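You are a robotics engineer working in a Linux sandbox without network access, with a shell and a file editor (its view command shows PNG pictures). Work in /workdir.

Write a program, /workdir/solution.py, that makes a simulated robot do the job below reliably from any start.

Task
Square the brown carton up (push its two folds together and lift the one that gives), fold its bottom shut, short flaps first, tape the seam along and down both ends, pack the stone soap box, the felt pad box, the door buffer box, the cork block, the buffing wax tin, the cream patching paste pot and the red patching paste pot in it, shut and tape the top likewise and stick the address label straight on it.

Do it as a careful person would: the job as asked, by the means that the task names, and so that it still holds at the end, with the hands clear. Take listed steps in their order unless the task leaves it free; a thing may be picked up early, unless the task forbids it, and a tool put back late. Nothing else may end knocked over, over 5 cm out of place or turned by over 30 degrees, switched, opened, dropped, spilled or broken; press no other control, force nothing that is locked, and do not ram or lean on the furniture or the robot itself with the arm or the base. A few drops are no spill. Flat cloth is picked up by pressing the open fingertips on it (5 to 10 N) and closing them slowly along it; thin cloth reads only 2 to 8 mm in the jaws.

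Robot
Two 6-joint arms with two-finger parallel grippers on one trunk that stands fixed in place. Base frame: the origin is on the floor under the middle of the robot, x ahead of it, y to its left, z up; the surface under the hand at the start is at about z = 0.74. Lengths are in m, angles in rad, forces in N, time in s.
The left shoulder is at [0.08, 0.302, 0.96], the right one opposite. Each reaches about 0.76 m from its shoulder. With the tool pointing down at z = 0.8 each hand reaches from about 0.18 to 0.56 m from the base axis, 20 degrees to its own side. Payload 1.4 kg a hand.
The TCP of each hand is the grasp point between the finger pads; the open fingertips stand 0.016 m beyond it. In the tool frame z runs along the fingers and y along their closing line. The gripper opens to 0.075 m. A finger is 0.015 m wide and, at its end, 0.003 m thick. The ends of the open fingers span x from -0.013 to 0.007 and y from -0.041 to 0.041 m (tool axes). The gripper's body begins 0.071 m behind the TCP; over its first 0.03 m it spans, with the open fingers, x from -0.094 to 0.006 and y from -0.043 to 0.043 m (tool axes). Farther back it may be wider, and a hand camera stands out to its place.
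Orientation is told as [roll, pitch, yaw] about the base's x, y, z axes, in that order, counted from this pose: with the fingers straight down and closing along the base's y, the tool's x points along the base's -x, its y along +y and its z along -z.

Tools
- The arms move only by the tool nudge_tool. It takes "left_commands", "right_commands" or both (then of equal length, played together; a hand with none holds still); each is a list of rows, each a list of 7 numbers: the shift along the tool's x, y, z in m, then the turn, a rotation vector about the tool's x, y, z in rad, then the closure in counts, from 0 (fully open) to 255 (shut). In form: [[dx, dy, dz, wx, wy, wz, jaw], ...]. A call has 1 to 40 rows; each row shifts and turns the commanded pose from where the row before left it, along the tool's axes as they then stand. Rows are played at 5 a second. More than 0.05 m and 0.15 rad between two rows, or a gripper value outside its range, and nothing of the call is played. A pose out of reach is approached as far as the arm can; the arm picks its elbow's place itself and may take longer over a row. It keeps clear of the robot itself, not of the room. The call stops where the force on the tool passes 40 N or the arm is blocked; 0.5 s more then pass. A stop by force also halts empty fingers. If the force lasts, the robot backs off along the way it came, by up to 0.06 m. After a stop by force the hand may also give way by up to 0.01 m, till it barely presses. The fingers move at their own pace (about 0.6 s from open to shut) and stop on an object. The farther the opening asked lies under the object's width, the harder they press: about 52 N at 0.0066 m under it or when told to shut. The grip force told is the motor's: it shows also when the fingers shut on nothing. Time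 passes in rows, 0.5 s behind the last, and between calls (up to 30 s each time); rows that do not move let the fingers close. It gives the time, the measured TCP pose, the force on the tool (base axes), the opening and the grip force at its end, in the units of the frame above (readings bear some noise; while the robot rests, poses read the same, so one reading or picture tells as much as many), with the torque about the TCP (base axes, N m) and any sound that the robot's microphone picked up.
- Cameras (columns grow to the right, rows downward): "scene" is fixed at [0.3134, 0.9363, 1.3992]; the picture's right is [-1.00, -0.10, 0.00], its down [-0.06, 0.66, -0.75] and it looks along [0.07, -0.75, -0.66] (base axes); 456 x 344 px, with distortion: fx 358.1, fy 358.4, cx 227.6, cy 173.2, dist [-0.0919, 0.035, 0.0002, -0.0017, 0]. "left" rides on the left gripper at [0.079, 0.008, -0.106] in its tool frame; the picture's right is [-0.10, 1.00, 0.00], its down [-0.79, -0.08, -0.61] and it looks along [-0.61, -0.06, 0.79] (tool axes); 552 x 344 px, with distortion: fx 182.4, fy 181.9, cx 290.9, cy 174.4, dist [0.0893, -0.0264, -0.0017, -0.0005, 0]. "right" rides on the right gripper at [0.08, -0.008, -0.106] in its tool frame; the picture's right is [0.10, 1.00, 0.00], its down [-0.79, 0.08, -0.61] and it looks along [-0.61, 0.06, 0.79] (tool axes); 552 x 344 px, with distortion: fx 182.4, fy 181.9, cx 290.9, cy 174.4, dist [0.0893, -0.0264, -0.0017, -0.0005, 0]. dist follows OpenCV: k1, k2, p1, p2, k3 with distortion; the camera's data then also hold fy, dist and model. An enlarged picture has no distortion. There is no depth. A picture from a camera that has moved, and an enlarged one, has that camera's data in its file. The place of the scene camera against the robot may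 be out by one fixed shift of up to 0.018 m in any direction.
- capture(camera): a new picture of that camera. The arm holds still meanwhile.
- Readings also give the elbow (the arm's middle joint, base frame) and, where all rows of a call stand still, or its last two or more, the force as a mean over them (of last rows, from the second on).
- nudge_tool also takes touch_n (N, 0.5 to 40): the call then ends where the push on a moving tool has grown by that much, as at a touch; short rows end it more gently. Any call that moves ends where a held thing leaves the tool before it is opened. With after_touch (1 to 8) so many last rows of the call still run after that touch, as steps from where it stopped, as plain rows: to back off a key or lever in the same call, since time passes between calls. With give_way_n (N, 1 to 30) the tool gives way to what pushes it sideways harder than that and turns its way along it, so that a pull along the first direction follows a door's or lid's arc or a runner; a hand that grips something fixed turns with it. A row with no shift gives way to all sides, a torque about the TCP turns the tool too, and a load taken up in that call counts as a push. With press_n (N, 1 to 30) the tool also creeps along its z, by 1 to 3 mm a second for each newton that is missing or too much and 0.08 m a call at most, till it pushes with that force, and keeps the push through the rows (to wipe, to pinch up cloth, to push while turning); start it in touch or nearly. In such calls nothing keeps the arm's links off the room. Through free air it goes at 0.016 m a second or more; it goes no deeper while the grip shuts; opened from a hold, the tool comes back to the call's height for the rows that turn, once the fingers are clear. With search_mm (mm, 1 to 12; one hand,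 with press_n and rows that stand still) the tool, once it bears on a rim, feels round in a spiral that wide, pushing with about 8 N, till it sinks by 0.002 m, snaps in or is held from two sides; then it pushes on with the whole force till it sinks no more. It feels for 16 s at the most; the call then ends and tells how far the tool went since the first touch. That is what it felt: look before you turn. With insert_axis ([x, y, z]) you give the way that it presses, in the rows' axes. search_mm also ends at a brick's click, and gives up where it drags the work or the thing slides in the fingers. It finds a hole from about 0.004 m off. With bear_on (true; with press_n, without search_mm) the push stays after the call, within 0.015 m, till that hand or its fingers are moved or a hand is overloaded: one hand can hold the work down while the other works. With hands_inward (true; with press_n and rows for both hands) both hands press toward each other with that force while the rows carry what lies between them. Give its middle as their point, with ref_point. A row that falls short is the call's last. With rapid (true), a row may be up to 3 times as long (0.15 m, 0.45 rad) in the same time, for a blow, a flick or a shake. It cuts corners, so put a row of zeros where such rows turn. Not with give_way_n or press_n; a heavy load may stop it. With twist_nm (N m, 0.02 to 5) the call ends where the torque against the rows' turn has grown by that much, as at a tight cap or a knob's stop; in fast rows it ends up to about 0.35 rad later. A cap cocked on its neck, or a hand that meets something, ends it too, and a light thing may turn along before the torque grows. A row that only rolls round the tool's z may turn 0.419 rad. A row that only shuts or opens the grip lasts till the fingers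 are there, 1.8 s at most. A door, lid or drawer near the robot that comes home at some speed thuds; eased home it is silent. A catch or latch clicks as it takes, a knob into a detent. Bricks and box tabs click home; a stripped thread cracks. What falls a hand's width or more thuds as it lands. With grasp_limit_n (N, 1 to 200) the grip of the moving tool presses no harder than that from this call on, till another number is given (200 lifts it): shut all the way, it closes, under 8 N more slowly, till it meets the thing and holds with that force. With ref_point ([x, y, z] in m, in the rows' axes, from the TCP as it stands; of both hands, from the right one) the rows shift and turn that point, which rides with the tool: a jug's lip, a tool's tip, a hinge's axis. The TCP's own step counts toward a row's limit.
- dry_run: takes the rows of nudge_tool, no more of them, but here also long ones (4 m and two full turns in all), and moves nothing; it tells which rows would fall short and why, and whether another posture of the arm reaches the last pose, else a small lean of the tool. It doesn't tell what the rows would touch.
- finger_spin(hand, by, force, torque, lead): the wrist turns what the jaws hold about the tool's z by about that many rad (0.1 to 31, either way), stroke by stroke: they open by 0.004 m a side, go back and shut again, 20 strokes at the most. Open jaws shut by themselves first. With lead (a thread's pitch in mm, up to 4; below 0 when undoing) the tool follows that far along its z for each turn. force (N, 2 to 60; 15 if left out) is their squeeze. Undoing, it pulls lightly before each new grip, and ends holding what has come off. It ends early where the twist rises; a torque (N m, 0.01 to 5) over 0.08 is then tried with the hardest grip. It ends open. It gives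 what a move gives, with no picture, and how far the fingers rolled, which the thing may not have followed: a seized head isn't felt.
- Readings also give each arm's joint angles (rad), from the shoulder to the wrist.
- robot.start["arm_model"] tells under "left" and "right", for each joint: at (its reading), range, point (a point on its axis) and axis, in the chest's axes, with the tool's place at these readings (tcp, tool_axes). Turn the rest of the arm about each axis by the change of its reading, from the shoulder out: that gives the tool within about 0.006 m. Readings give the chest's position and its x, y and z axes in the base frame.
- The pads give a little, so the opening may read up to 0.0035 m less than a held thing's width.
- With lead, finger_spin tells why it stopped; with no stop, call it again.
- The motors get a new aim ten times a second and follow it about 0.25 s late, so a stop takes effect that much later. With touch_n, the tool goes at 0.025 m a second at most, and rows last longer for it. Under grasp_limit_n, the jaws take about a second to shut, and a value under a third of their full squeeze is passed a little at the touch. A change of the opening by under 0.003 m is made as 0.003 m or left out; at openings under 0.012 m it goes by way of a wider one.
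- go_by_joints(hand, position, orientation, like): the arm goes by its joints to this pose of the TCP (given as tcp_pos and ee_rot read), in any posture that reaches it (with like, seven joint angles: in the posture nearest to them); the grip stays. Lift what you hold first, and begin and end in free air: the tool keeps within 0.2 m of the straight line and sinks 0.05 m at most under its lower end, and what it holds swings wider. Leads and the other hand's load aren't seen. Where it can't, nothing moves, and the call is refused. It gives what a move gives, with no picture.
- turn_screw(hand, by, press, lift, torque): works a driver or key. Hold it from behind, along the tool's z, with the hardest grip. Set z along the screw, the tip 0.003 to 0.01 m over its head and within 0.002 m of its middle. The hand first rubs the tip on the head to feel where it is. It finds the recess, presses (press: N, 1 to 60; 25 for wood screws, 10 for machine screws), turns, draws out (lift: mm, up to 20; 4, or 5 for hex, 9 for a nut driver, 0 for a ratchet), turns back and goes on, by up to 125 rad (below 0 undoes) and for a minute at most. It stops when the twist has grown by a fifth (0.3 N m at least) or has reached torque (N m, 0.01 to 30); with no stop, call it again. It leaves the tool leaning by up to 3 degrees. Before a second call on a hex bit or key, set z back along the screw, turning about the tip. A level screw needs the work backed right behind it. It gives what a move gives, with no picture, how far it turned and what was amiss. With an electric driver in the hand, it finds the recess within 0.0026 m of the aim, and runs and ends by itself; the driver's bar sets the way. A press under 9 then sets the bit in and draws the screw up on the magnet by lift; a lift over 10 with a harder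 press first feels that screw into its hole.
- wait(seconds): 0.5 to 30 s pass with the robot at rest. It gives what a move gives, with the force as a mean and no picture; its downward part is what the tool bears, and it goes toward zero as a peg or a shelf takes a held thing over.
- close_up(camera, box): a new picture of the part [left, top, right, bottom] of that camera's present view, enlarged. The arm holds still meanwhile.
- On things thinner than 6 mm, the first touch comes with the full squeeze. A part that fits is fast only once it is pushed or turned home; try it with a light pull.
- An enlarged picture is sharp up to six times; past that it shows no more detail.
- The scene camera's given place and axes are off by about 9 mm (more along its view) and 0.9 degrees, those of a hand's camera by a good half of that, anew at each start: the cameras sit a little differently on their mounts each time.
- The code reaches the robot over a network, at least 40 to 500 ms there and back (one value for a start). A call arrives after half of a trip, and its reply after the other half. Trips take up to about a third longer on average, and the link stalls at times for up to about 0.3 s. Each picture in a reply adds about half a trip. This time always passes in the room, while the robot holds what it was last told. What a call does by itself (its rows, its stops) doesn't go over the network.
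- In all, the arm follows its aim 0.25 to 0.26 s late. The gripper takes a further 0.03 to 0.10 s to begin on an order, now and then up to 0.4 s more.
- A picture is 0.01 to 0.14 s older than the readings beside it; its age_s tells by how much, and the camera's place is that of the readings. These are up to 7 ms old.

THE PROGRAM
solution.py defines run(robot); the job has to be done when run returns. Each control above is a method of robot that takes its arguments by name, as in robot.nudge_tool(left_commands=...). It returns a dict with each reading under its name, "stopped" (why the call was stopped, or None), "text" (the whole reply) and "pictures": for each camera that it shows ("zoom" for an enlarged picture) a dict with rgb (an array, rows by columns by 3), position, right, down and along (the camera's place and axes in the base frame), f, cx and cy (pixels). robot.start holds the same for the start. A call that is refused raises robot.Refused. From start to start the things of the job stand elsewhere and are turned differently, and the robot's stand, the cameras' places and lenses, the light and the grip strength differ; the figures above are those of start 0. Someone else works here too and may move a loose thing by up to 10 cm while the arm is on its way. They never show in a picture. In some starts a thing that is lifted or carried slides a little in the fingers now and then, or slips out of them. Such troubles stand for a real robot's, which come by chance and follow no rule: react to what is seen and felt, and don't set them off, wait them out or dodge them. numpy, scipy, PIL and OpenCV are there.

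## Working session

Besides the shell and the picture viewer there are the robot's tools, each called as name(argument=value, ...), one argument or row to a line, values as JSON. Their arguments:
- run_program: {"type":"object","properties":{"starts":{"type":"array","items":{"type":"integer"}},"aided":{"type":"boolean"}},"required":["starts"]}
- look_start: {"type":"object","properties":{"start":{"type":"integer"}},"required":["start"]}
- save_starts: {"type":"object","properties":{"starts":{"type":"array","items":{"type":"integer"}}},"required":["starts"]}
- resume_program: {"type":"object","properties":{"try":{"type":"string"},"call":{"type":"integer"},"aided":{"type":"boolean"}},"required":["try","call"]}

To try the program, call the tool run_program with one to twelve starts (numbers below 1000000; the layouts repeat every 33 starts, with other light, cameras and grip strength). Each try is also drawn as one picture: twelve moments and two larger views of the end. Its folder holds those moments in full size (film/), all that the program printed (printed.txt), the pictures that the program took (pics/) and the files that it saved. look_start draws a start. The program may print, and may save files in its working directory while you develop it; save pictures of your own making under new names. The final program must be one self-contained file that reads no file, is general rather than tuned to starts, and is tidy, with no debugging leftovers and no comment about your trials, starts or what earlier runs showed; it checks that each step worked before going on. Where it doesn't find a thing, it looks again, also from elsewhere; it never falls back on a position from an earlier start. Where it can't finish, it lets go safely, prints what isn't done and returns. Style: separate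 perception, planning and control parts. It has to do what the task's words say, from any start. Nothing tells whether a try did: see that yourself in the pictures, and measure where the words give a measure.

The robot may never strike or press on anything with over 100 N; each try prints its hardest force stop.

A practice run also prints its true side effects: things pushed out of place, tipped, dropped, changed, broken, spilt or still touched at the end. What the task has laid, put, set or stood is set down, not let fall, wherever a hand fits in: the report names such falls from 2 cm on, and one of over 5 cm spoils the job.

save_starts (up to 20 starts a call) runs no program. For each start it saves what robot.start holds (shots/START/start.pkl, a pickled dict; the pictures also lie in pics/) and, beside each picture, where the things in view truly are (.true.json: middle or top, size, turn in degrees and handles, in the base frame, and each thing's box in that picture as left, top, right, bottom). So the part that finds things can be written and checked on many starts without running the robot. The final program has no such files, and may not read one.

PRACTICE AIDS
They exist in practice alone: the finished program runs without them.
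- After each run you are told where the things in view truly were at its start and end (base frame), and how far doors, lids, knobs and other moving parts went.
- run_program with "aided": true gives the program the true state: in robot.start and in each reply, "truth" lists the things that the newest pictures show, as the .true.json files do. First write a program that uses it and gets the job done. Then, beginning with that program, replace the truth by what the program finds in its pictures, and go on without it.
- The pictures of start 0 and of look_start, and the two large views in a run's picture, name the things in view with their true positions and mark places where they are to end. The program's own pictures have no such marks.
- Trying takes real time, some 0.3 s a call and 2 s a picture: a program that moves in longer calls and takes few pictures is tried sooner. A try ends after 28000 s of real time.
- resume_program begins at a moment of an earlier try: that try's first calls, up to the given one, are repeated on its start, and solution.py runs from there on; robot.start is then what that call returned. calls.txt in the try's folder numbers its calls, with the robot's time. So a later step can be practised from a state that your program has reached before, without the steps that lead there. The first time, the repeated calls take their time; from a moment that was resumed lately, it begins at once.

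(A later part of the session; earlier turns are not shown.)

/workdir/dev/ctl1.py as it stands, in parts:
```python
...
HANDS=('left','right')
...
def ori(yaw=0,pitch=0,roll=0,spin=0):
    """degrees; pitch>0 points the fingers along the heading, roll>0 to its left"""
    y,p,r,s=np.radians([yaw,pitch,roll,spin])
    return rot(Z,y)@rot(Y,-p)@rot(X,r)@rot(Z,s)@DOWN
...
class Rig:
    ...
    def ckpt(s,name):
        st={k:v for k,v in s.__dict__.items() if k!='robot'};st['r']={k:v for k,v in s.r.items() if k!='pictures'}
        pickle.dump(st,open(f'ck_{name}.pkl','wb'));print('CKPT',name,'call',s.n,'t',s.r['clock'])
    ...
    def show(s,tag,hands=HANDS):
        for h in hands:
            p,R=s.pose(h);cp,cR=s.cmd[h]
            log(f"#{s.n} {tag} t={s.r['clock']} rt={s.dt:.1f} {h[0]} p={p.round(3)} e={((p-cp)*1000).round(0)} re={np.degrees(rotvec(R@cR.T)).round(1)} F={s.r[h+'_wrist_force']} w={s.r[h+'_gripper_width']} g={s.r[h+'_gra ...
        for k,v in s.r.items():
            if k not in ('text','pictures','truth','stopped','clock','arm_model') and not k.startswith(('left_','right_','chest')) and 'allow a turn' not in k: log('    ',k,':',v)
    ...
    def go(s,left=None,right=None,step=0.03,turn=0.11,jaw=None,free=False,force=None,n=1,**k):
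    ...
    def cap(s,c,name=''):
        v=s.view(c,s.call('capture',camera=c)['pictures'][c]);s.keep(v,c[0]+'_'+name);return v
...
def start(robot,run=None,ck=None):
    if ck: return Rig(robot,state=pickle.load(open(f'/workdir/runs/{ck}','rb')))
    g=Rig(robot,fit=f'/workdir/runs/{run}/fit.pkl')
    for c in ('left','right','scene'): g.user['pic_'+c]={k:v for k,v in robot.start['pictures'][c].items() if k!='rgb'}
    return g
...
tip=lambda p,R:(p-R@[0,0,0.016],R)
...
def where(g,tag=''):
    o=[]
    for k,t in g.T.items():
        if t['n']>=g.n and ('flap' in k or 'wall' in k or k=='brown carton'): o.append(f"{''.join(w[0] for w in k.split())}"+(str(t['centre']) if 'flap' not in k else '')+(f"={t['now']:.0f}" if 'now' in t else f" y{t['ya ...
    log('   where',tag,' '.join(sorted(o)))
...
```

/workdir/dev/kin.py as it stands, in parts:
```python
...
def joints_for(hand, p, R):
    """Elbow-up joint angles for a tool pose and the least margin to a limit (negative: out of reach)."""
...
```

```bash
cd /workdir; for r in 009 010 011; do echo == $r; grep carton runs/${r}_start9/log.txt | cut -c1-150 | tail -14; done; for r in 012 013 014 015; do echo == $r; cat runs/${r}_start9/solution.py | tail -n +3; grep where runs/${r}_start9/log.txt | cut -c1-200; done
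```

```text
== 009
   carton  bbf=0 bw=178 lbf=0 ltf=0 lw=2 rw=2 ([0.475, 0.0, 0.742], -90.0, 0)
   carton  bbf=0 bw=178 lbf=0 ltf=0 lw=2 rw=2 ([0.477, 0.019, 0.746], -92.0, 2)
   carton  bw=178 lbf=0 lw=2 rbf=0 rtf=0 rw=2 ([0.475, 0.019, 0.746], -93.0, 2)
   carton  bw=178 lbf=0 lw=2 rbf=0 rtf=0 rw=2 ([0.475, 0.019, 0.75], -93.0, 0)
   carton  bw=178 lbf=0 lw=2 rbf=0 rtf=0 rw=2 ([0.475, 0.019, 0.753], -93.0, 2)
   carton  bw=178 lbf=0 lw=2 rbf=0 rtf=0 rw=2 ([0.475, 0.02, 0.757], -93.0, 4)
   carton  bw=178 lbf=0 lw=2 rbf=0 rtf=0 rw=2 ([0.475, 0.021, 0.767], -93.0, 9)
   carton  bw=178 lbf=0 lw=2 rbf=0 rtf=0 rw=2 ([0.476, 0.023, 0.776], -92.0, 14)
   carton  bw=168 lbf=0 lw=12 rbf=0 rtf=0 rw=12 ([0.477, 0.024, 0.773], -92.0, 13)
   carton  bw=106 lbf=0 ltf=0 lw=74 rbf=0 rtf=0 rw=74 ([0.477, 0.02, 0.746], -92.0, 2)
   carton  bw=95 lbf=0 ltf=0 lw=85 rbf=0 rtf=0 rw=85 ([0.477, 0.019, 0.747], -92.0, 3)
   carton  bbf=0 bw=87 lbf=0 ltf=0 lw=93 rbf=0 rw=93 ([0.477, 0.018, 0.747], -92.0, 3)
   carton  bbf=0 btf=0 bw=144 lbf=0 ltf=0 lw=36 rbf=0 rw=36 ([0.474, 0.017, 0.742], -93.0, 0)
   carton  bbf=0 btf=0 bw=144 lbf=0 ltf=0 lw=36 rw=36 ([0.474, 0.017, 0.742], -93.0, 0)
== 010
   carton  bw=126 lbf=0 ltf=0 lw=54 rbf=0 rtf=0 rw=54 ([0.476, 0.018, 0.742], -92.0, 0)
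   carton  bw=111 lbf=0 ltf=0 lw=69 rbf=0 rtf=0 rw=69 ([0.476, 0.017, 0.742], -92.0, 0)
   carton  bw=94 lbf=0 ltf=0 lw=86 rbf=0 rw=86 ([0.477, 0.017, 0.743], -92.0, 1)
   carton  bbf=0 btf=0 bw=95 lbf=0 ltf=0 lw=86 rbf=0 rtf=-0 rw=85 ([0.477, 0.018, 0.742], -92.0, 0)
   carton  bbf=0 btf=0 bw=87 lbf=0 ltf=0 lw=86 rbf=0 rtf=-0 rw=93 ([0.478, 0.024, 0.742], -92.0, 0)
   carton  bbf=0 btf=0 bw=76 rbf=0 rtf=-0 rw=104 ([0.478, 0.024, 0.742], -92.0, 0)
   carton  bbf=0 btf=0 bw=64 rbf=0 rtf=-0 rw=116 ([0.478, 0.024, 0.742], -92.0, 0)
   carton  bbf=0 btf=0 bw=53 rbf=0 rtf=-0 rw=127 ([0.478, 0.024, 0.742], -92.0, 0)
   carton  bbf=0 btf=0 bw=59 rbf=0 rtf=-0 rw=121 ([0.478, 0.024, 0.742], -92.0, 0)
   carton  bbf=0 btf=0 bw=75 rbf=0 rtf=-0 rw=105 ([0.478, 0.024, 0.742], -92.0, 0)
   carton  bbf=0 btf=0 bw=91 rbf=0 rtf=-0 rw=89 ([0.478, 0.024, 0.742], -92.0, 0)
   carton  bbf=0 btf=0 bw=110 rbf=0 rtf=-0 rw=71 ([0.478, 0.024, 0.742], -92.0, 0)
   carton  bbf=0 btf=0 bw=120 rbf=0 rtf=-0 rw=60 ([0.478, 0.024, 0.742], -92.0, 0)
   carton  bbf=0 btf=0 bw=120 rbf=0 rtf=-0 rw=60 ([0.478, 0.024, 0.742], -92.0, 0)
== 011
   carton  bbf=0 btf=0 bw=45 fbf=0 rbf=0 rtf=0 rw=135 ([0.478, 0.025, 0.742], -92.0, 0)
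   carton  bbf=0 btf=0 bw=45 fbf=0 lw=135 rbf=0 rtf=0 rw=135 ([0.48, 0.035, 0.742], -91.0, 0)
   carton open bbf=0 btf=0 bw=45 fbf=0 lw=135 rbf=0 rtf=0 rw=135 ([0.48, 0.035, 0.742], -91.0, 0)
   carton up0 bbf=0 btf=0 bw=48 fbf=0 lw=132 rbf=0 rtf=0 rw=132 ([0.48, 0.034, 0.742], -91.0, 0)
   carton up1 bbf=0 btf=0 bw=67 fbf=0 lw=113 rbf=0 rtf=0 rw=113 ([0.481, 0.047, 0.742], -92.0, 0)
   carton up2 bbf=0 btf=0 bw=75 fbf=0 lw=105 rbf=0 rtf=0 rw=105 ([0.483, 0.049, 0.742], -91.0, 0)
   carton up3 bbf=0 btf=0 bw=90 fbf=0 lbf=1 lw=90 rbf=0 rtf=0 rw=90 ([0.482, 0.049, 0.742], -92.0, 0)
   carton up4 bbf=0 btf=0 bw=91 fbf=0 lbf=1 lw=89 rbf=0 rtf=0 rw=89 ([0.482, 0.049, 0.742], -92.0, 0)
   carton 5s bbf=0 btf=0 bw=91 lbf=1 ltf=0 lw=89 rbf=0 rtf=0 rw=89 ([0.482, 0.049, 0.742], -92.0, 0)
   carton 25s bbf=0 btf=0 bw=91 lbf=1 ltf=0 lw=89 rbf=0 rtf=0 rw=89 ([0.482, 0.049, 0.742], -92.0, 0)
== 012
def run(robot):
    g=start(robot,ck='011_start9/ck_sq.pkl')
    c=np.array([0.482,0.049,0.74]);a=-2;l=rot(Z,np.radians(a))@Y;f=rot(Z,np.radians(a))@X
    def clamp(H,p,gap): return {h:tip(H+l*SIDE[h]*(0.11+gap),ori(a,p,-SIDE[h]*45)) for h in HANDS}
    g.go(right=([0.45,-0.16,0.98],ori(a,40,30)),left=([0.45,0.25,0.98],ori(a,40,-30)),jaw=255);g.show('up')
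    C=c+Z*0.077;d0=Z*0.045
    g.go(**clamp(C+d0+Z*0.05,76,0.04));g.show('pre')
    g.go(**clamp(C+d0,76,0.02));g.show('pre');g.carton()
    g.go(**clamp(C+d0,76,-0.02),step=0.01);g.show('clamp');where(g)
    g.cap('scene')
    g.ckpt('clamp')
    for th in (0,15,30,45,60,75,90):
        t=np.radians(th);Rr=rot(l,t)
        hgt=0.077*np.cos(t)+0.124*np.sin(t)
        C=c+Z*(hgt+0.015)-f*0.05*th/90
        g.go(**clamp(C+Rr@d0,76-th,-0.02),step=0.015,turn=0.07);g.show(f'th{th}');where(g)
        if th in (45,90): g.cap('scene')
    g.go(**clamp(C+Rr@d0-Z*0.022,76-th,-0.02),step=0.008);g.show('down');where(g)
    g.go(**clamp(C+Rr@d0-Z*0.018,76-th,0.03),step=0.01);g.show('open');where(g)
    g.cap('scene');g.cap('left');g.cap('right')
    g.ckpt('stand')
   where  bc[0.49, 0.046, 0.742] y-90.0 t0 bw[0.49, 0.044, 0.895]=91 lbf[0.406, 0.157, 0.819]=1 ltf[0.576, 0.157, 0.819]=0 lw[0.491, 0.157, 0.819]=89 rbf[0.405, -0.066, 0.818]=0 rtf[0.575, -0.067, 0.8
   where  bc[0.484, 0.045, 0.747] y-91.0 t2 bw[0.49, 0.044, 0.9]=91 lbf[0.403, 0.156, 0.827]=1 ltf[0.573, 0.156, 0.82]=0 lw[0.488, 0.156, 0.823]=89 rbf[0.401, -0.066, 0.827]=0 rtf[0.571, -0.068, 0.82]
   where  bc[0.464, 0.048, 0.776] y-93.0 t15 lbf[0.407, 0.16, 0.874]=1 ltf[0.571, 0.153, 0.83]=0 lw[0.489, 0.157, 0.852]=90 rbf[0.396, -0.062, 0.871]=0 rtf[0.56, -0.07, 0.826]=0 rw[0.478, -0.066, 0.84
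   where  bc[0.475, 0.053, 0.796] y-93.0 t12 lbf[0.413, 0.162, 0.893]=1 ltf[0.579, 0.156, 0.86]=0 lw[0.496, 0.16, 0.877]=90 rbf[0.402, -0.06, 0.882]=0 rtf[0.568, -0.067, 0.848]=0 rw[0.485, -0.063, 0.8
   where  bc[0.449, 0.051, 0.808] y-93.0 t24 lbf[0.407, 0.161, 0.916]=1 ltf[0.563, 0.157, 0.847]=0 lw[0.485, 0.159, 0.881]=90 rbf[0.398, -0.062, 0.909]=0 rtf[0.553, -0.066, 0.84]=0 rw[0.475, -0.064, 0
   where  bc[0.451, 0.05, 0.8] y-92.0 t21 lbf[0.404, 0.16, 0.905]=1 ltf[0.562, 0.156, 0.844]=0 lw[0.483, 0.158, 0.875]=90 rbf[0.394, -0.062, 0.899]=0 rtf[0.552, -0.068, 0.838]=0 rw[0.473, -0.065, 0.86
   where  bc[0.453, 0.051, 0.781] y-93.0 t17 lbf[0.399, 0.161, 0.882]=1 ltf[0.561, 0.156, 0.833]=0 lw[0.48, 0.159, 0.857]=90 rbf[0.389, -0.061, 0.876]=0 rtf[0.551, -0.067, 0.826]=0 rw[0.47, -0.064, 0.
   where  bc[0.481, 0.046, 0.747] y-96.0 t3 lbf[0.412, 0.165, 0.827]=1 ltf[0.581, 0.147, 0.819]=0 lw[0.496, 0.156, 0.823]=90 rbf[0.387, -0.057, 0.828]=0 rtf[0.556, -0.076, 0.82]=0 rw[0.472, -0.066, 0.
   where  bc[0.482, 0.046, 0.742] y-94.0 t0 bw[0.482, 0.045, 0.895]=91 lbf[0.406, 0.162, 0.819]=1 ltf[0.575, 0.151, 0.819]=0 lw[0.49, 0.157, 0.819]=89 rbf[0.389, -0.06, 0.818]=0 rtf[0.559, -0.072, 0.8
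   where  bc[0.482, 0.046, 0.742] y-94.0 t0 bw[0.482, 0.044, 0.895]=91 lbf[0.405, 0.162, 0.819]=1 ltf[0.575, 0.151, 0.819]=0 lw[0.49, 0.157, 0.819]=89 rbf[0.389, -0.06, 0.818]=0 rtf[0.558, -0.072, 0.8
== 013
def run(robot):
    g=start(robot,ck='011_start9/ck_sq.pkl')
    c=np.array([0.482,0.049,0.74]);a=-2;l=rot(Z,np.radians(a))@Y;f=rot(Z,np.radians(a))@X
    def clamp(H,p,gap): return {h:tip(H+l*SIDE[h]*(0.11+gap),ori(a,p,-SIDE[h]*45)) for h in HANDS}
    g.go(right=([0.45,-0.16,0.98],ori(a,40,30)),left=([0.45,0.25,0.98],ori(a,40,-30)),jaw=255)
    C=c+Z*0.08;d0=-f*0.035
    g.go(**clamp(C+d0+Z*0.07,55,0.04))
    g.go(**clamp(C+d0,55,0.02));g.show('pre');g.carton()
    g.go(**clamp(C+d0,55,-0.02),step=0.01);g.show('clamp');where(g)
    for th in (15,30,45,60,75,90):
        t=np.radians(th);Rr=rot(l,t)
        hgt=0.077*np.cos(t)+0.124*np.sin(t)
        C=c+Z*(hgt+0.012)-f*0.02*th/90
        g.go(**clamp(C+Rr@d0,55-th*50/90,-0.02),step=0.015,turn=0.07);g.show(f'th{th}',['left']);where(g)
        if th in (45,90): g.cap('scene')
    g.go(**clamp(C+Rr@d0-Z*0.018,5,-0.02),step=0.008);g.show('down');where(g)
    g.go(**clamp(C+Rr@d0-Z*0.014,5,0.03),step=0.01);g.show('open');where(g)
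    g.cap('scene')
    g.ckpt('stand')
   where  bbf=0 bc[0.489, 0.047, 0.742] y-91.0 t0 lbf=1 ltf=0 lw[0.49, 0.156, 0.819]=88 rbf=0 rtf=0 rw[0.488, -0.067, 0.819]=88
   where  bc[0.468, 0.047, 0.777] y-92.0 t16 lbf=1 ltf=0 lw[0.494, 0.155, 0.851]=88 rbf=0 rtf=0 rw[0.485, -0.069, 0.851]=88
   where  bc[0.449, 0.049, 0.804] y-93.0 t30 lbf=1 ltf=0 lw[0.493, 0.155, 0.87]=88 rbf=0 rtf=0 rw[0.481, -0.068, 0.87]=88
   where  bc[0.429, 0.05, 0.83] y-93.0 t45 lbf=1 ltf=0 lw[0.49, 0.156, 0.885]=88 rbf=0 rtf=0 rw[0.478, -0.067, 0.885]=88
   where  bc[0.422, 0.05, 0.841] y-93.0 t52 lbf=1 ltf=0 lw[0.488, 0.156, 0.888]=88 rbf=0 rtf=0 rw[0.476, -0.067, 0.89]=88
   where  bc[0.423, 0.05, 0.842] y-93.0 t54 lbf=1 ltf=0 lw[0.49, 0.155, 0.887]=88 rbf=0 rtf=0 rw[0.479, -0.068, 0.887]=88
   where  bc[0.422, 0.05, 0.839] y-92.0 t53 lbf=1 ltf=0 lw[0.487, 0.157, 0.885]=88 rbf=0 rtf=0 rw[0.48, -0.067, 0.885]=88
   where  bc[0.424, 0.051, 0.829] y-91.0 t47 lbf=1 ltf=0 lw[0.483, 0.157, 0.882]=87 rbf=0 rtf=0 rw[0.478, -0.067, 0.881]=87
   where  bc[0.409, 0.049, 0.742] y-77.0 t0 btf=0 ltf=0 lw[0.384, 0.155, 0.819]=87 rbf=0 rtf=-0 rw[0.436, -0.063, 0.819]=87
== 014
def run(robot):
    g=start(robot,ck='011_start9/ck_sq.pkl')
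    c=np.array([0.482,0.049,0.74]);a=-2;l=rot(Z,np.radians(a))@Y;f=rot(Z,np.radians(a))@X
    def clamp(H,p,gap):
        o={}
        for h in HANDS:
            R=ori(a,p,-SIDE[h]*45,SIDE[h]*90);o[h]=(H+l*SIDE[h]*(0.111+gap)-R@[0.006,0,0.016],R)
        return o
    C=c+Z*0.08
    g.go(**clamp(C+Z*0.14-f*0.02,40,0.06),jaw=jawc(0.045))
    g.go(**clamp(C+Z*0.06,64,0.04))
    g.go(**clamp(C,64,0.02));g.show('pre');g.carton()
    g.go(**clamp(C,64,-0.02),step=0.01);g.show('clamp');where(g)
    for th in (0,30,60,90):
        t=np.radians(th);Rr=rot(l,t)
        hgt=0.077*np.cos(t)+0.124*np.sin(t)
        C=c+Z*(hgt+0.03)-f*0.03*th/90
        g.go(**clamp(C,64-th,-0.02),step=0.015,turn=0.07);g.show(f'th{th}');where(g)
        if th in (30,90): g.cap('scene')
    g.go(**clamp(C-Z*0.03,-26,-0.02),step=0.008);g.show('down');where(g)
    g.go(**clamp(C-Z*0.03,-26,0.03),step=0.01);g.show('open');where(g)
    g.cap('scene')
    g.ckpt('stand')
   where  bc[0.485, 0.046, 0.742] y-90.0 t0 bw[0.485, 0.043, 0.895]=91 lbf=1 ltf=0 lw[0.485, 0.157, 0.819]=89 rbf=0 rtf=0 rw[0.485, -0.067, 0.819]=89
   where  bc[0.485, 0.046, 0.742] y-90.0 t0 bw[0.485, 0.042, 0.895]=91 lbf=1 ltf=0 lw[0.485, 0.156, 0.819]=89 rbf=0 rtf=0 rw[0.485, -0.068, 0.819]=89
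   where  bc[0.484, 0.05, 0.742] y-91.0 t0 bw[0.484, 0.044, 0.895]=93 lbf=1 ltf=0 lw[0.486, 0.159, 0.819]=87 rbf=0 rtf=0 rw[0.481, -0.065, 0.819]=87
   where  bbf=0 bc[0.482, 0.06, 0.742] y-92.0 t0 bw[0.481, 0.044, 0.895]=96 lbf=1 lw[0.485, 0.164, 0.818]=84 rbf=0 rw[0.478, -0.06, 0.818]=84
   where  bbf=0 bc[0.482, 0.06, 0.742] y-93.0 t0 bw[0.479, -0.012, 0.877]=119 lbf=1 lw[0.486, 0.135, 0.81]=61 rbf=0 rw[0.476, -0.088, 0.808]=61
   where  bbf=0 bc[0.479, 0.094, 0.744] y-92.0 t1 bw[0.476, -0.017, 0.849]=136 lbf=1 ltf=0 lw[0.481, 0.15, 0.801]=44 rbf=0 rw[0.474, -0.073, 0.793]=44
   where  bbf=0 bc[0.479, 0.094, 0.743] y-92.0 t1 bw[0.475, -0.019, 0.846]=138 lbf=1 ltf=0 lw[0.481, 0.149, 0.797]=42 rbf=0 rw[0.474, -0.074, 0.792]=42
== 015
def run(robot):
    g=start(robot,ck='011_start9/ck_sq.pkl')
    c=np.array([0.482,0.049,0.74]);a=-2;l=rot(Z,np.radians(a))@Y;f=rot(Z,np.radians(a))@X
    def clamp(H,p,gap): return {h:tip(H+l*SIDE[h]*(0.11+gap),ori(a,p,-SIDE[h]*45)) for h in HANDS}
    g.go(right=([0.45,-0.16,0.98],ori(a,40,30)),left=([0.45,0.25,0.98],ori(a,40,-30)),jaw=255)
    C=c+Z*0.08;d0=-f*0.040
    g.go(**clamp(C+d0+Z*0.07,55,0.04))
    g.go(**clamp(C+d0,55,0.02))
    g.go(**clamp(C+d0,55,-0.022),step=0.01);g.show('clamp');where(g)
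    H=C+d0;H[2]=0.95
    g.go(**clamp(H,40,-0.022),step=0.012);g.show('lift');where(g)
    for p in (30,20,10,5):
        g.go(**clamp(H,p,-0.022),turn=0.05);g.show(f'p{p}',['left']);where(g)
    g.cap('scene')
    H[2]=0.74+0.124+0.036;H+=f*0.015
    g.go(**clamp(H,5,-0.022),step=0.008);g.show('down');where(g)
    g.go(**clamp(H,5,0.03),step=0.008);g.show('open');where(g)
    g.cap('scene')
    g.ckpt('stand')
   where  bbf=0 bc[0.491, 0.049, 0.742] y-90.0 t0 lbf=2 ltf=0 lw[0.492, 0.157, 0.819]=87 rbf=0 rtf=0 rw[0.49, -0.067, 0.819]=87
   where  bc[0.359, 0.05, 0.919] y-92.0 t114 fbf=0 lbf=2 lw[0.432, 0.159, 0.888]=89 rbf=0 rtf=0 rw[0.426, -0.064, 0.887]=89
   where  bc[0.362, 0.052, 0.903] y-92.0 t103 fbf=0 lbf=2 lw[0.44, 0.159, 0.886]=89 rbf=0 rtf=0 rw[0.432, -0.064, 0.884]=89
   where  bc[0.357, 0.051, 0.911] y-91.0 t109 fbf=0 lbf=2 lw[0.432, 0.159, 0.886]=88 rbf=0 rtf=0 rw[0.427, -0.065, 0.886]=88
   where  bc[0.355, 0.051, 0.911] y-91.0 t109 fbf=0 lbf=2 lw[0.429, 0.159, 0.885]=88 rbf=0 rtf=0 rw[0.426, -0.065, 0.886]=88
   where  bc[0.355, 0.051, 0.911] y-91.0 t108 fbf=0 lbf=2 lw[0.429, 0.158, 0.886]=87 rbf=0 rtf=0 rw[0.427, -0.065, 0.887]=87
   where  bc[0.354, 0.054, 0.896] y-88.0 t103 lbf=1 ltf=-0 lw[0.425, 0.159, 0.879]=83 rbf=0 rtf=0 rw[0.432, -0.064, 0.879]=83
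   where  bc[0.356, 0.062, 0.866] y-82.0 t90 lbf=1 ltf=-0 lw[0.417, 0.16, 0.866]=72 rbf=0 rtf=0 rw[0.446, -0.062, 0.866]=72
```

View /workdir/tmp/lay1.png

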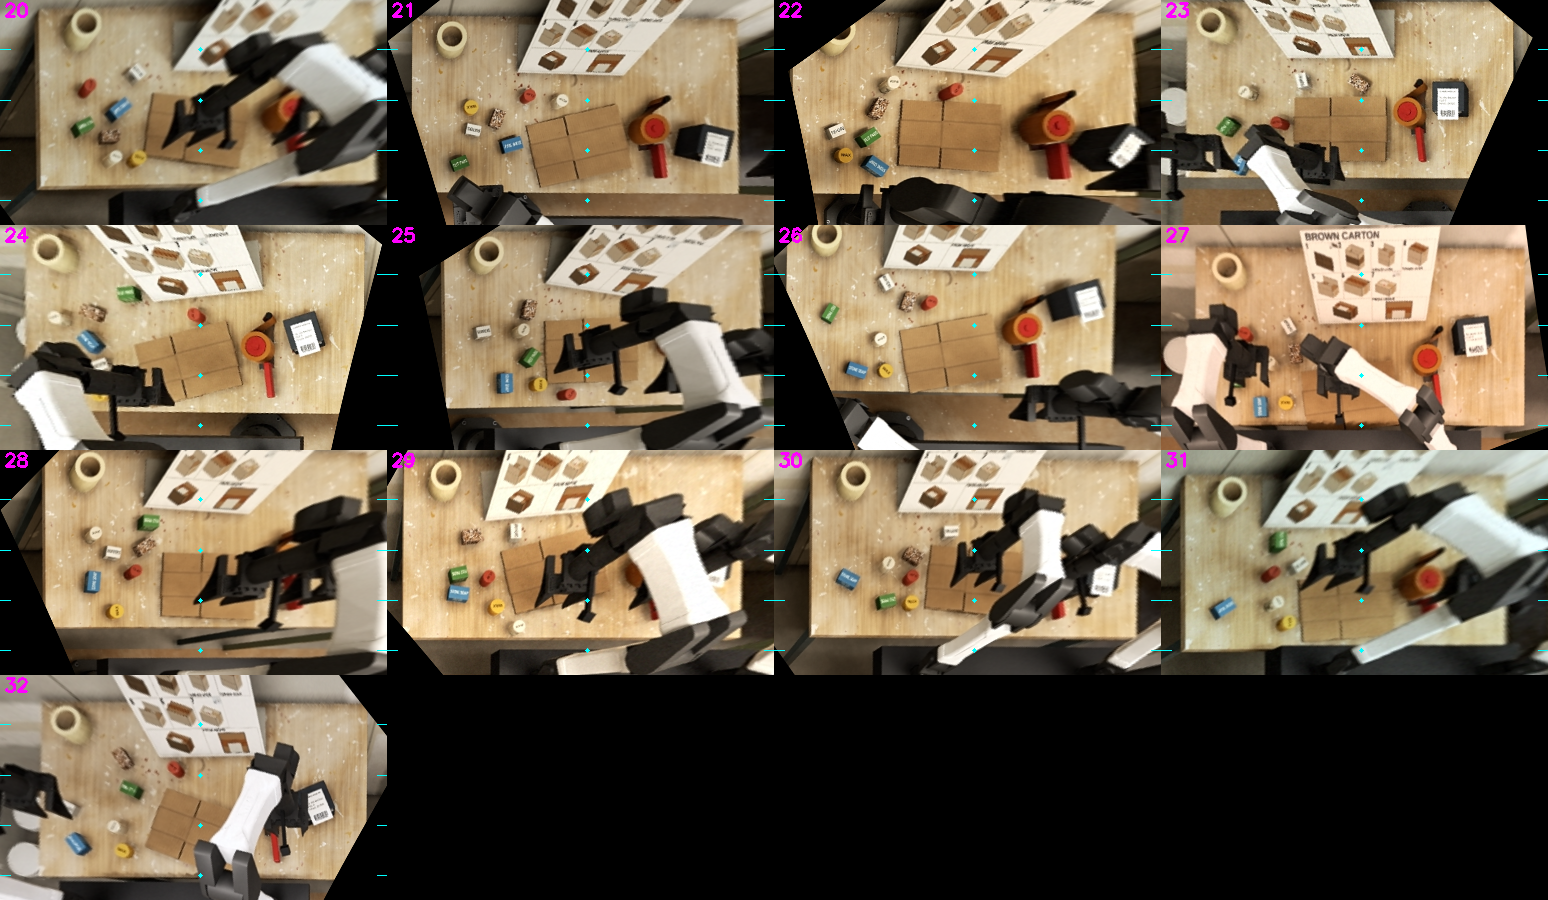

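```bash
cd /workdir; cat > solution.py <<'EOF'
import sys; sys.path.insert(0,'/workdir/dev')
from ctl1 import *
def run(robot):
    g=start(robot,ck='011_start9/ck_sq.pkl')
    c=np.array([0.482,0.049,0.74]);a=-2;l=rot(Z,np.radians(a))@Y;f=rot(Z,np.radians(a))@X
    def clamp(H,p,gap,th=0):
        up=rot(l,np.radians(th))@Z
        return {h:tip(H+l*SIDE[h]*(0.114+gap)-up*SIDE[h]*0.007,ori(a,p,-SIDE[h]*45)) for h in HANDS}
    g.go(right=([0.45,-0.16,0.98],ori(a,40,30)),left=([0.45,0.25,0.98],ori(a,40,-30)),jaw=255,grasp_limit_n=200)
    P=c+Z*0.05-f*0.024
    g.go(**clamp(P+Z*0.09,45,0.04))
    g.go(**clamp(P,45,0.02))
    g.go(**clamp(P,45,0.0),step=0.007);g.show('touch');where(g)
    g.go(**clamp(P,45,-0.008),n=4,force={h:-l*SIDE[h]*4.5 for h in HANDS});g.show('clamp');where(g)
    rel=np.array([-0.1475,0.05])
    for th in (20,40,55,70,80,90):
        t=np.radians(min(th,71));z=0.1475*np.sin(t)+0.05*np.cos(t)+(0.006 if th>=70 else 0)
        H=P.copy();H[2]=0.74+z
        g.go(**clamp(H,45-th*0.5,-0.008,th),step=0.012,turn=0.06,force={h:-l*SIDE[h]*4.5+Z*0.5 for h in HANDS});g.show(f'th{th}');where(g)
    H[2]=0.74+0.1475-0.003
    g.go(**clamp(H,0,-0.008,90),step=0.006,force={h:-l*SIDE[h]*4.5 for h in HANDS});g.show('down');where(g)
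    g.go(**clamp(H,0,0.005,90),n=4,force={h:0*Z for h in HANDS});g.show('loose');where(g)
    g.go(**clamp(H,10,0.035,90),step=0.015);where(g)
    g.cap('scene')
    g.ckpt('stand')
EOF
```

```text
(no output)
```

resume_program(
  try="runs/011_start9",
  call=67,
  aided=true,
)

```text
start 9: the program ran to its end; ended at 148 s after 15 calls; force stops 0; side effects: none; picture: runs/020_start9/film.png
truly, at the start (base frame, m): brown carton middle [0.498, -0.03, 0.742], turned -98.0 degrees; stone soap box middle [0.429, 0.272, 0.754], turned -140.0 degrees; brown carton inside top [0.454, -0.024, 0.818], turned -98.0 degrees; felt pad box middle [0.559, 0.254, 0.756], turned 136.0 degrees; door buffer box middle [0.51, 0.42, 0.752], turned 135.0 degrees; cork block middle [0.682, 0.232, 0.753], turned 36.0 degrees; buffing wax tin middle [0.374, 0.162, 0.755], turned 38.0 degrees; patching paste pot middle [0.417, 0.404, 0.76], turned 57.0 degrees; patching paste pot middle [0.702, 0.341, 0.76], turned -101.0 degrees; address label middle [0.611, -0.557, 0.815], turned -79.0 degrees; brown carton front bottom flap middle [0.41, -0.018, 0.742], turned to 0.0 degrees (shut 90.0, open 0.0); brown carton back bottom flap middle [0.389, -0.166, 0.751], turned to 0.0 degrees (shut 90.0, open 0.0); brown carton left bottom flap middle [0.419, 0.016, 0.748], turned to 0.0 degrees (shut 90.0, open 0.0); brown carton back wall middle [0.477, -0.179, 0.751], turned to 178.0 degrees (shut 90.0, open 0.0); brown carton left wall middle [0.503, 0.005, 0.748], turned to 2.0 degrees (shut 90.0, open 0.0); brown carton right wall middle [0.472, -0.214, 0.744], turned to 2.0 degrees (shut 90.0, open 0.0)
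truly, at the end (base frame, m): brown carton middle [0.336, 0.048, 0.742], turned -100.0 degrees; stone soap box middle [0.429, 0.272, 0.754], turned -140.0 degrees; brown carton inside top [0.292, 0.056, 0.818], turned -100.0 degrees; felt pad box middle [0.559, 0.254, 0.756], turned 136.0 degrees; door buffer box middle [0.51, 0.42, 0.752], turned 135.0 degrees; cork block middle [0.682, 0.232, 0.753], turned 36.0 degrees; buffing wax tin middle [0.375, 0.202, 0.755], turned 35.0 degrees; patching paste pot middle [0.417, 0.404, 0.76], turned 57.0 degrees; patching paste pot middle [0.702, 0.341, 0.76], turned -101.0 degrees; address label middle [0.611, -0.557, 0.815], turned -79.0 degrees; brown carton right top flap middle [0.399, -0.081, 0.818], turned to 0.1 degrees (shut 90.0, open 0.0); brown carton left top flap middle [0.439, 0.139, 0.819], turned to 0.0 degrees (shut 90.0, open 0.0); brown carton left wall middle [0.356, 0.155, 0.819], turned to 87.1 degrees (shut 90.0, open 0.0); brown carton back top flap middle [0.422, 0.025, 0.895], turned to 0.1 degrees (shut 90.0, open 0.0); brown carton right wall middle [0.315, -0.065, 0.819], turned to 87.1 degrees (shut 90.0, open 0.0); brown carton left bottom flap middle [0.272, 0.169, 0.819], turned to 1.3 degrees (shut 90.0, open 0.0)
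truly, parts that move: brown carton front bottom flap turns from 90 (shut) to 0 (open) degrees: 0 at the start, 0 to 0.2 on the way, 0.2 at the end; brown carton back bottom flap turns from 90 (shut) to 0 (open) degrees: 0 at the start, 0 to 0 on the way, 0 at the end; brown carton left bottom flap turns from 90 (shut) to 0 (open) degrees: 0 at the start, 0 to 1.3 on the way, 1.3 at the end; brown carton back wall turns from 90 (shut) to 0 (open) degrees: 178 at the start, 90.6 to 178 on the way, 92.4 at the end; brown carton left wall turns from 90 (shut) to 0 (open) degrees: 2 at the start, 2 to 95.2 on the way, 87.1 at the end; brown carton right wall turns from 90 (shut) to 0 (open) degrees: 2 at the start, 2 to 95.2 on the way, 87.1 at the end; brown carton back top flap turns from 90 (shut) to 0 (open) degrees: 0 at the start, 0 to 0.1 on the way, 0.1 at the end; brown carton right top flap turns from 90 (shut) to 0 (open) degrees: 0 at the start, 0 to 0.1 on the way, 0.1 at the end
CKPT stand call 82 t 147.3
```

```bash
cd /workdir; cut -c1-220 runs/020_start9/log.txt
```

```text
#71 touch t=132.2 rt=1.4 l p=[0.454 0.176 0.791] e=[-1.  0.  0.] re=[-0.2  0.1  0.1] F=[-0.1, 1.3, 2.5] w=0.0 g=39.3
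#71 touch t=132.2 rt=1.4 r p=[ 0.445 -0.076  0.804] e=[-0. -1. -1.] re=[-0.1  0.2 -0.1] F=[-3.2, -2.3, 2.9] w=0.0 g=38.6
   where  bc[0.482, 0.049, 0.742] y-92.0 t0 fbf=0 lbf=1 ltf=0 lw[0.486, 0.16, 0.819]=89 rbf=0 rtf=0 rw[0.479, -0.064, 0.819]=89
#72 clamp t=133.8 rt=2.6 l p=[0.453 0.168 0.791] e=[-1.  1.  0.] re=[-0.3  0.1  0.1] F=[0.2, 6.8, 3.4] w=0.0 g=39.4
#72 clamp t=133.8 rt=2.6 r p=[ 0.448 -0.067  0.806] e=[ 2. -0.  1.] re=[ 0.2 -0.4 -0.2] F=[-4.8, -7.1, 3.9] w=0.0 g=38.7
   where  bc[0.485, 0.045, 0.742] y-91.0 t0 fbf=0 lbf=1 ltf=0 lw[0.487, 0.158, 0.819]=90 rbf=0 rtf=0 rw[0.484, -0.066, 0.819]=90
#73 th20 t=135.6 rt=2.7 l p=[0.453 0.169 0.838] e=[ 0.  1. -3.] re=[-0.1  0.   0.2] F=[-0.1, 5.3, -4.5] w=0.0 g=38.7
#73 th20 t=135.6 rt=2.7 r p=[ 0.453 -0.068  0.85 ] e=[ 3. -0. -3.] re=[-0.2 -1.1 -0.4] F=[-1.1, -4.5, -3.3] w=0.0 g=38.4
   where  bc[0.475, 0.044, 0.779] y-92.0 t16 lbf=1 ltf=0 lw[0.5, 0.158, 0.855]=94 rbf=0 rtf=0 rw[0.493, -0.065, 0.851]=94
#74 th40 t=137.2 rt=2.4 l p=[0.453 0.168 0.874] e=[ 0.  1. -4.] re=[-0.1  0.3  0.3] F=[-2.5, 4.1, -3.4] w=0.0 g=39.1
#74 th40 t=137.2 rt=2.4 r p=[ 0.457 -0.067  0.884] e=[ 4.  0. -4.] re=[-0.5 -0.7 -0.4] F=[-3.5, -4.5, -1.5] w=0.0 g=37.8
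   where  bc[0.46, 0.044, 0.811] y-92.0 t32 lbf=1 ltf=0 lw[0.505, 0.159, 0.879]=95 rbf=0 rtf=0 rw[0.496, -0.065, 0.873]=95
#75 th55 t=138.6 rt=2.4 l p=[0.453 0.168 0.896] e=[0. 1. 0.] re=[ 0.  -0.3  0.3] F=[-8.3, 4.3, 0.1] w=0.0 g=39.7
#75 th55 t=138.6 rt=2.4 r p=[ 0.46  -0.067  0.906] e=[3. 0. 2.] re=[-0.2 -1.3 -0.1] F=[-7.9, -4.5, 0.2] w=0.0 g=38.3
   where  bc[0.446, 0.044, 0.833] y-93.0 t45 lbf=1 ltf=0 lw[0.505, 0.159, 0.89]=95 rbf=0 rtf=0 rw[0.495, -0.065, 0.884]=95
#76 th70 t=140.2 rt=2.9 l p=[0.454 0.168 0.912] e=[-0.  1.  1.] re=[ 0.1 -0.2  0.2] F=[-8.7, 4.7, -1.3] w=0.0 g=39.3
#76 th70 t=140.2 rt=2.9 r p=[ 0.461 -0.067  0.917] e=[2. 0. 2.] re=[-0.3 -1.1 -0. ] F=[-7.6, -4.9, -0.8] w=0.0 g=38.6
   where  bc[0.435, 0.045, 0.847] y-93.0 t55 lbf=1 ltf=0 lw[0.504, 0.158, 0.895]=95 rbf=0 rtf=0 rw[0.491, -0.065, 0.888]=95
#77 th80 t=141.4 rt=3.0 l p=[0.455 0.168 0.913] e=[0. 1. 1.] re=[ 0.2 -0.3  0.3] F=[-9.2, 4.3, -1.1] w=0.0 g=39.5
#77 th80 t=141.4 rt=3.0 r p=[ 0.463 -0.068  0.917] e=[3. 0. 3.] re=[ 0.3 -1.  -0.3] F=[-8.9, -6.3, -1.0] w=0.0 g=37.8
   where  bc[0.434, 0.045, 0.847] y-93.0 t55 lbf=1 ltf=0 lw[0.504, 0.158, 0.895]=95 rbf=0 rtf=0 rw[0.491, -0.065, 0.888]=95
#78 th90 t=142.7 rt=2.2 l p=[0.454 0.168 0.914] e=[-2.  1.  1.] re=[ 0.2 -0.1  0.3] F=[-9.3, 3.4, -0.8] w=0.0 g=39.5
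#78 th90 t=142.7 rt=2.2 r p=[ 0.463 -0.067  0.917] e=[2. 0. 4.] re=[ 0.2 -1.  -0.2] F=[-9.6, -4.7, -1.7] w=0.0 g=38.4
   where  bc[0.433, 0.045, 0.847] y-93.0 t55 lbf=1 ltf=0 lw[0.502, 0.158, 0.895]=95 rbf=0 rtf=0 rw[0.49, -0.065, 0.888]=95
#79 down t=144.1 rt=2.6 l p=[0.453 0.168 0.9  ] e=[-2.  1.  4.] re=[0.2 0.5 0.3] F=[0.2, 4.9, 3.2] w=0.0 g=39.3
#79 down t=144.1 rt=2.6 r p=[ 0.462 -0.068  0.898] e=[ 1. -0.  3.] re=[ 0.2  0.1 -0.2] F=[0.6, -3.1, 3.1] w=0.0 g=38.3
   where  bc[0.433, 0.043, 0.836] y-95.0 t50 lbf=1 ltf=0 lw[0.501, 0.157, 0.885]=95 rbf=0 rtf=0 rw[0.483, -0.066, 0.886]=95
#80 loose t=145.7 rt=3.1 l p=[0.456 0.181 0.898] e=[0. 0. 3.] re=[0.1 0.1 0. ] F=[-8.7, -2.4, -0.9] w=0.0 g=39.4
#80 loose t=145.7 rt=3.1 r p=[ 0.461 -0.081  0.895] e=[ 0. -1. -1.] re=[ 0.4  0.1 -0.1] F=[5.7, 1.0, -0.1] w=0.0 g=38.4
   where  bc[0.336, 0.048, 0.742] y-100.0 t0 btf=0 bw[0.335, 0.042, 0.895]=92 ltf=0 lw[0.355, 0.155, 0.819]=88 rtf=0 rw[0.316, -0.065, 0.819]=88
   where  bc[0.336, 0.048, 0.742] y-100.0 t0 btf=0 lbf=1 ltf=0 lw[0.356, 0.155, 0.819]=87 rtf=0 rw[0.315, -0.065, 0.819]=87
```

```bash
cd /workdir; cat > solution.py <<'EOF'
import sys; sys.path.insert(0,'/workdir/dev')
from ctl1 import *
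def run(robot):
    g=start(robot,ck='011_start9/ck_sq.pkl')
    c=np.array([0.482,0.049,0.74]);a=-2;l=rot(Z,np.radians(a))@Y;f=rot(Z,np.radians(a))@X
    def clamp(H,p,gap,th=0):
        up=rot(l,np.radians(th))@Z
        return {h:tip(H+l*SIDE[h]*(0.114+gap)-up*SIDE[h]*0.006,ori(a,p,-SIDE[h]*45)) for h in HANDS}
    g.go(right=([0.45,-0.16,0.98],ori(a,40,30)),left=([0.45,0.25,0.98],ori(a,40,-30)),jaw=255,grasp_limit_n=200)
    P=c+Z*0.084-f*0.034
    g.go(**clamp(P+Z*0.07,45,0.04))
    g.go(**clamp(P,45,0.02))
    g.go(**clamp(P,45,0.0),step=0.007);g.show('touch');where(g)
    g.go(**clamp(P,45,-0.008),n=4,force={h:-l*SIDE[h]*4.5 for h in HANDS});g.show('clamp');where(g)
    for th,z in ((20,0.13),(40,0.165),(60,0.185),(80,0.2),(90,0.205)):
        H=P.copy();H[2]=0.74+z
        g.go(**clamp(H,45-th*0.5,-0.008,th),step=0.012,turn=0.06,force={h:-l*SIDE[h]*4.5+Z*0.5 for h in HANDS});g.show(f'th{th}');where(g)
    for z in (0.185,0.172,0.162):
        H[2]=0.74+z
        g.go(**clamp(H,0,-0.008,90),step=0.006,force={h:-l*SIDE[h]*4.5 for h in HANDS});g.show('down');where(g)
    g.go(**clamp(H,0,0.005,90),n=4,force={h:0*Z for h in HANDS});g.show('loose');where(g)
    g.go(**clamp(H,10,0.035,90),step=0.015);where(g)
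    g.cap('scene')
    g.ckpt('stand')
EOF
```

```text
(no output)
```

resume_program(
  try="runs/011_start9",
  call=67,
  aided=true,
)

```text
start 9: the program ran to its end; ended at 148 s after 16 calls; force stops 0; side effects: none; picture: runs/021_start9/film.png
truly, at the start (base frame, m): brown carton middle [0.498, -0.03, 0.742], turned -98.0 degrees; stone soap box middle [0.429, 0.272, 0.754], turned -140.0 degrees; brown carton inside top [0.454, -0.024, 0.818], turned -98.0 degrees; felt pad box middle [0.559, 0.254, 0.756], turned 136.0 degrees; door buffer box middle [0.51, 0.42, 0.752], turned 135.0 degrees; cork block middle [0.682, 0.232, 0.753], turned 36.0 degrees; buffing wax tin middle [0.374, 0.162, 0.755], turned 38.0 degrees; patching paste pot middle [0.417, 0.404, 0.76], turned 57.0 degrees; patching paste pot middle [0.702, 0.341, 0.76], turned -101.0 degrees; address label middle [0.611, -0.557, 0.815], turned -79.0 degrees; brown carton front bottom flap middle [0.41, -0.018, 0.742], turned to 0.0 degrees (shut 90.0, open 0.0); brown carton back bottom flap middle [0.389, -0.166, 0.751], turned to 0.0 degrees (shut 90.0, open 0.0); brown carton left bottom flap middle [0.419, 0.016, 0.748], turned to 0.0 degrees (shut 90.0, open 0.0); brown carton back wall middle [0.477, -0.179, 0.751], turned to 178.0 degrees (shut 90.0, open 0.0); brown carton left wall middle [0.503, 0.005, 0.748], turned to 2.0 degrees (shut 90.0, open 0.0); brown carton right wall middle [0.472, -0.214, 0.744], turned to 2.0 degrees (shut 90.0, open 0.0)
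truly, at the end (base frame, m): brown carton middle [0.489, 0.072, 0.742], turned -82.0 degrees; stone soap box middle [0.429, 0.272, 0.754], turned -140.0 degrees; felt pad box middle [0.559, 0.254, 0.756], turned 136.0 degrees; door buffer box middle [0.51, 0.42, 0.752], turned 135.0 degrees; cork block middle [0.682, 0.232, 0.753], turned 36.0 degrees; buffing wax tin middle [0.375, 0.207, 0.755], turned 38.0 degrees; patching paste pot middle [0.417, 0.404, 0.76], turned 57.0 degrees; patching paste pot middle [0.702, 0.341, 0.76], turned -101.0 degrees; address label middle [0.611, -0.557, 0.815], turned -79.0 degrees; brown carton right bottom flap middle [0.421, -0.065, 0.817], turned to 0.0 degrees (shut 90.0, open 0.0); brown carton left wall middle [0.476, 0.168, 0.818], turned to 78.2 degrees (shut 90.0, open 0.0); brown carton left bottom flap middle [0.392, 0.156, 0.817], turned to 1.5 degrees (shut 90.0, open 0.0); brown carton right wall middle [0.505, -0.054, 0.817], turned to 78.2 degrees (shut 90.0, open 0.0); brown carton back bottom flap middle [0.405, 0.03, 0.892], turned to 0.0 degrees (shut 90.0, open 0.0); brown carton left top flap middle [0.56, 0.179, 0.818], turned to 0.0 degrees (shut 90.0, open 0.0); brown carton back wall middle [0.493, 0.042, 0.892], turned to 101.8 degrees (shut 90.0, open 0.0)
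truly, parts that move: brown carton front bottom flap turns from 90 (shut) to 0 (open) degrees: 0 at the start, 0 to 0 on the way, 0 at the end; brown carton back bottom flap turns from 90 (shut) to 0 (open) degrees: 0 at the start, 0 to 0 on the way, 0 at the end; brown carton left bottom flap turns from 90 (shut) to 0 (open) degrees: 0 at the start, 0 to 1.5 on the way, 1.5 at the end; brown carton back wall turns from 90 (shut) to 0 (open) degrees: 178 at the start, 90.6 to 178 on the way, 101.8 at the end; brown carton left wall turns from 90 (shut) to 0 (open) degrees: 2 at the start, 2 to 90.8 on the way, 78.2 at the end; brown carton right wall turns from 90 (shut) to 0 (open) degrees: 2 at the start, 2 to 90.8 on the way, 78.2 at the end; brown carton back top flap turns from 90 (shut) to 0 (open) degrees: 0 at the start, 0 to 0 on the way, 0 at the end; brown carton right top flap turns from 90 (shut) to 0 (open) degrees: 0 at the start, 0 to 0 on the way, 0 at the end
CKPT stand call 83 t 148.2
```

```bash
cd /workdir; grep -v " r p=" runs/021_start9/log.txt | cut -c1-200
```

```text
#71 touch t=132.0 rt=1.5 l p=[0.444 0.176 0.827] e=[-1.  0.  1.] re=[-0.1  0.2 -0. ] F=[0.0, 1.4, 2.1] w=0.0 g=39.3
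   where  bbf=0 bc[0.482, 0.049, 0.742] y-92.0 t0 lbf=1 ltf=0 lw[0.486, 0.16, 0.819]=89 rbf=0 rtf=0 rw[0.479, -0.064, 0.819]=89
#72 clamp t=133.6 rt=2.7 l p=[0.444 0.169 0.826] e=[-0.  1. -0.] re=[ 0.  -0.1  0.2] F=[0.2, 6.5, 3.1] w=0.0 g=39.4
   where  bbf=0 bc[0.485, 0.048, 0.742] y-91.0 t0 lbf=1 ltf=0 lw[0.486, 0.158, 0.819]=89 rbf=0 rtf=0 rw[0.484, -0.066, 0.819]=89
#73 th20 t=135.2 rt=3.5 l p=[0.445 0.17  0.871] e=[ 1.  2. -3.] re=[ 0.2 -0.1  0.3] F=[0.9, 5.5, -4.4] w=0.0 g=38.7
   where  bc[0.466, 0.045, 0.777] y-92.0 t16 lbf=1 ltf=0 lw[0.49, 0.157, 0.852]=91 rbf=0 rtf=0 rw[0.484, -0.066, 0.851]=91
#74 th40 t=136.9 rt=3.1 l p=[0.44  0.155 0.918] e=[ -3. -13.   8.] re=[-2.1  0.1 -1.7] F=[-4.6, -0.6, -0.8] w=0.0 g=39.2
   where  bbf=0 bc[0.489, 0.072, 0.742] y-82.0 t0 bw[0.493, 0.042, 0.892]=102 lbf=2 ltf=0 lw[0.476, 0.168, 0.818]=78 rbf=0 rw[0.505, -0.054, 0.817]=78
#75 th60 t=138.4 rt=1.8 l p=[0.439 0.154 0.939] e=[ -5. -13.   6.] re=[-2.6  0.1 -1.2] F=[-8.7, -0.3, -0.3] w=0.0 g=39.8
   where  bbf=0 bc[0.489, 0.072, 0.742] y-82.0 t0 bw[0.493, 0.042, 0.892]=102 lbf=2 ltf=0 lw[0.476, 0.168, 0.818]=78 rbf=0 rw[0.505, -0.054, 0.817]=78
#76 th80 t=139.8 rt=1.8 l p=[0.442 0.154 0.958] e=[ -4. -14.   7.] re=[-2.6  0.5 -0.9] F=[-9.7, -0.1, -1.8] w=0.0 g=39.4
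   where  bbf=0 bc[0.489, 0.072, 0.742] y-82.0 t0 btf=0 bw[0.493, 0.042, 0.892]=102 lbf=2 lw[0.476, 0.168, 0.818]=78 rbf=0 rw[0.505, -0.054, 0.817]=78
#77 th90 t=141.0 rt=1.8 l p=[0.443 0.154 0.965] e=[ -3. -14.   8.] re=[-2.5  0.6 -0.6] F=[-8.6, 0.0, -1.2] w=0.0 g=39.6
   where  bbf=0 bc[0.489, 0.072, 0.742] y-82.0 t0 btf=0 bw[0.493, 0.042, 0.892]=102 lbf=2 lw[0.476, 0.168, 0.818]=78 rbf=0 rw[0.505, -0.054, 0.817]=78
#78 down t=142.6 rt=1.7 l p=[0.443 0.153 0.945] e=[ -4. -15.   8.] re=[-2.6  0.4 -0.7] F=[-0.6, 0.6, 2.6] w=0.0 g=38.7
   where  bbf=0 bc[0.489, 0.072, 0.742] y-82.0 t0 bw[0.493, 0.042, 0.892]=102 lbf=2 ltf=0 lw[0.476, 0.168, 0.818]=78 rbf=0 rw[0.505, -0.054, 0.817]=78
#79 down t=144.0 rt=1.8 l p=[0.444 0.153 0.932] e=[ -2. -14.   9.] re=[-2.6  0.4 -0.6] F=[0.2, 0.5, 3.2] w=0.0 g=39.3
   where  bbf=0 bc[0.489, 0.072, 0.742] y-82.0 t0 bw[0.493, 0.042, 0.892]=102 lbf=2 ltf=0 lw[0.476, 0.168, 0.818]=78 rbf=0 rw[0.505, -0.054, 0.817]=78
#80 down t=145.2 rt=1.5 l p=[0.443 0.154 0.922] e=[ -3. -14.   8.] re=[-2.6  0.5 -0.6] F=[-0.8, 0.4, 1.9] w=0.0 g=39.1
   where  bbf=0 bc[0.489, 0.072, 0.742] y-82.0 t0 bw[0.493, 0.042, 0.892]=102 lbf=2 ltf=0 lw[0.476, 0.168, 0.818]=78 rbf=0 rw[0.505, -0.054, 0.817]=78
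#81 loose t=146.8 rt=2.1 l p=[0.446 0.18  0.917] e=[-0. -1.  4.] re=[-0.5  0.1  0.2] F=[-8.7, -2.0, -0.9] w=0.0 g=39.1
   where  bbf=0 bc[0.489, 0.072, 0.742] y-82.0 t0 bw[0.493, 0.042, 0.892]=102 lbf=2 ltf=0 lw[0.476, 0.168, 0.818]=78 rbf=0 rw[0.505, -0.054, 0.817]=78
   where  bbf=0 bc[0.489, 0.072, 0.742] y-82.0 t0 bw[0.493, 0.042, 0.892]=102 lbf=2 ltf=0 lw[0.476, 0.168, 0.818]=78 rbf=0 rw[0.505, -0.054, 0.817]=78
```

```bash
cd /workdir/dev; cat > t2.py <<'EOF'
from ctl1 import *
for h in HANDS:
  for sp in (90,-90):
    for cx in (0.42,0.48):
      out=[]
      for p,x,z in ((70,cx-.15,.92),(60,cx-.15,.92),(50,cx-.15,.92),(60,cx-.105,.9),(30,.42,1.0),(0,.52,.985),(-10,.52,.985),(0,.48,.985),(-10,.48,.985),(10,.53,.985)):
        q,m=joints_for(h,np.array([x,0,z]),ori(0,p,0,sp));out.append(round(float(m),2))
      print(h,sp,cx,out,ori(0,0,0,sp)[:,0].round(1))
EOF
python t2.py
```

```text
left 90 0.42 [-0.53, -0.61, -0.62, -0.37, -0.19, -0.55, -0.87, -0.31, -0.55, -0.3] [-0. -1.  0.]
left 90 0.48 [-0.17, -0.31, -0.37, -0.15, -0.19, -0.55, -0.87, -0.31, -0.55, -0.3] [-0. -1.  0.]
left -90 0.42 [0.35, 0.52, 0.69, 0.57, 0.42, -0.98, -1.28, -0.7, -0.98, -0.74] [-0.  1.  0.]
left -90 0.48 [0.43, 0.59, 0.75, 0.65, 0.42, -0.98, -1.28, -0.7, -0.98, -0.74] [-0.  1.  0.]
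right 90 0.42 [0.35, 0.52, 0.69, 0.57, 0.42, -0.98, -1.28, -0.7, -0.98, -0.74] [-0. -1.  0.]
right 90 0.48 [0.43, 0.59, 0.75, 0.65, 0.42, -0.98, -1.28, -0.7, -0.98, -0.74] [-0. -1.  0.]
right -90 0.42 [-0.53, -0.61, -0.62, -0.37, -0.19, -0.55, -0.87, -0.31, -0.55, -0.3] [-0.  1.  0.]
right -90 0.48 [-0.17, -0.31, -0.37, -0.15, -0.19, -0.55, -0.87, -0.31, -0.55, -0.3] [-0.  1.  0.]
```

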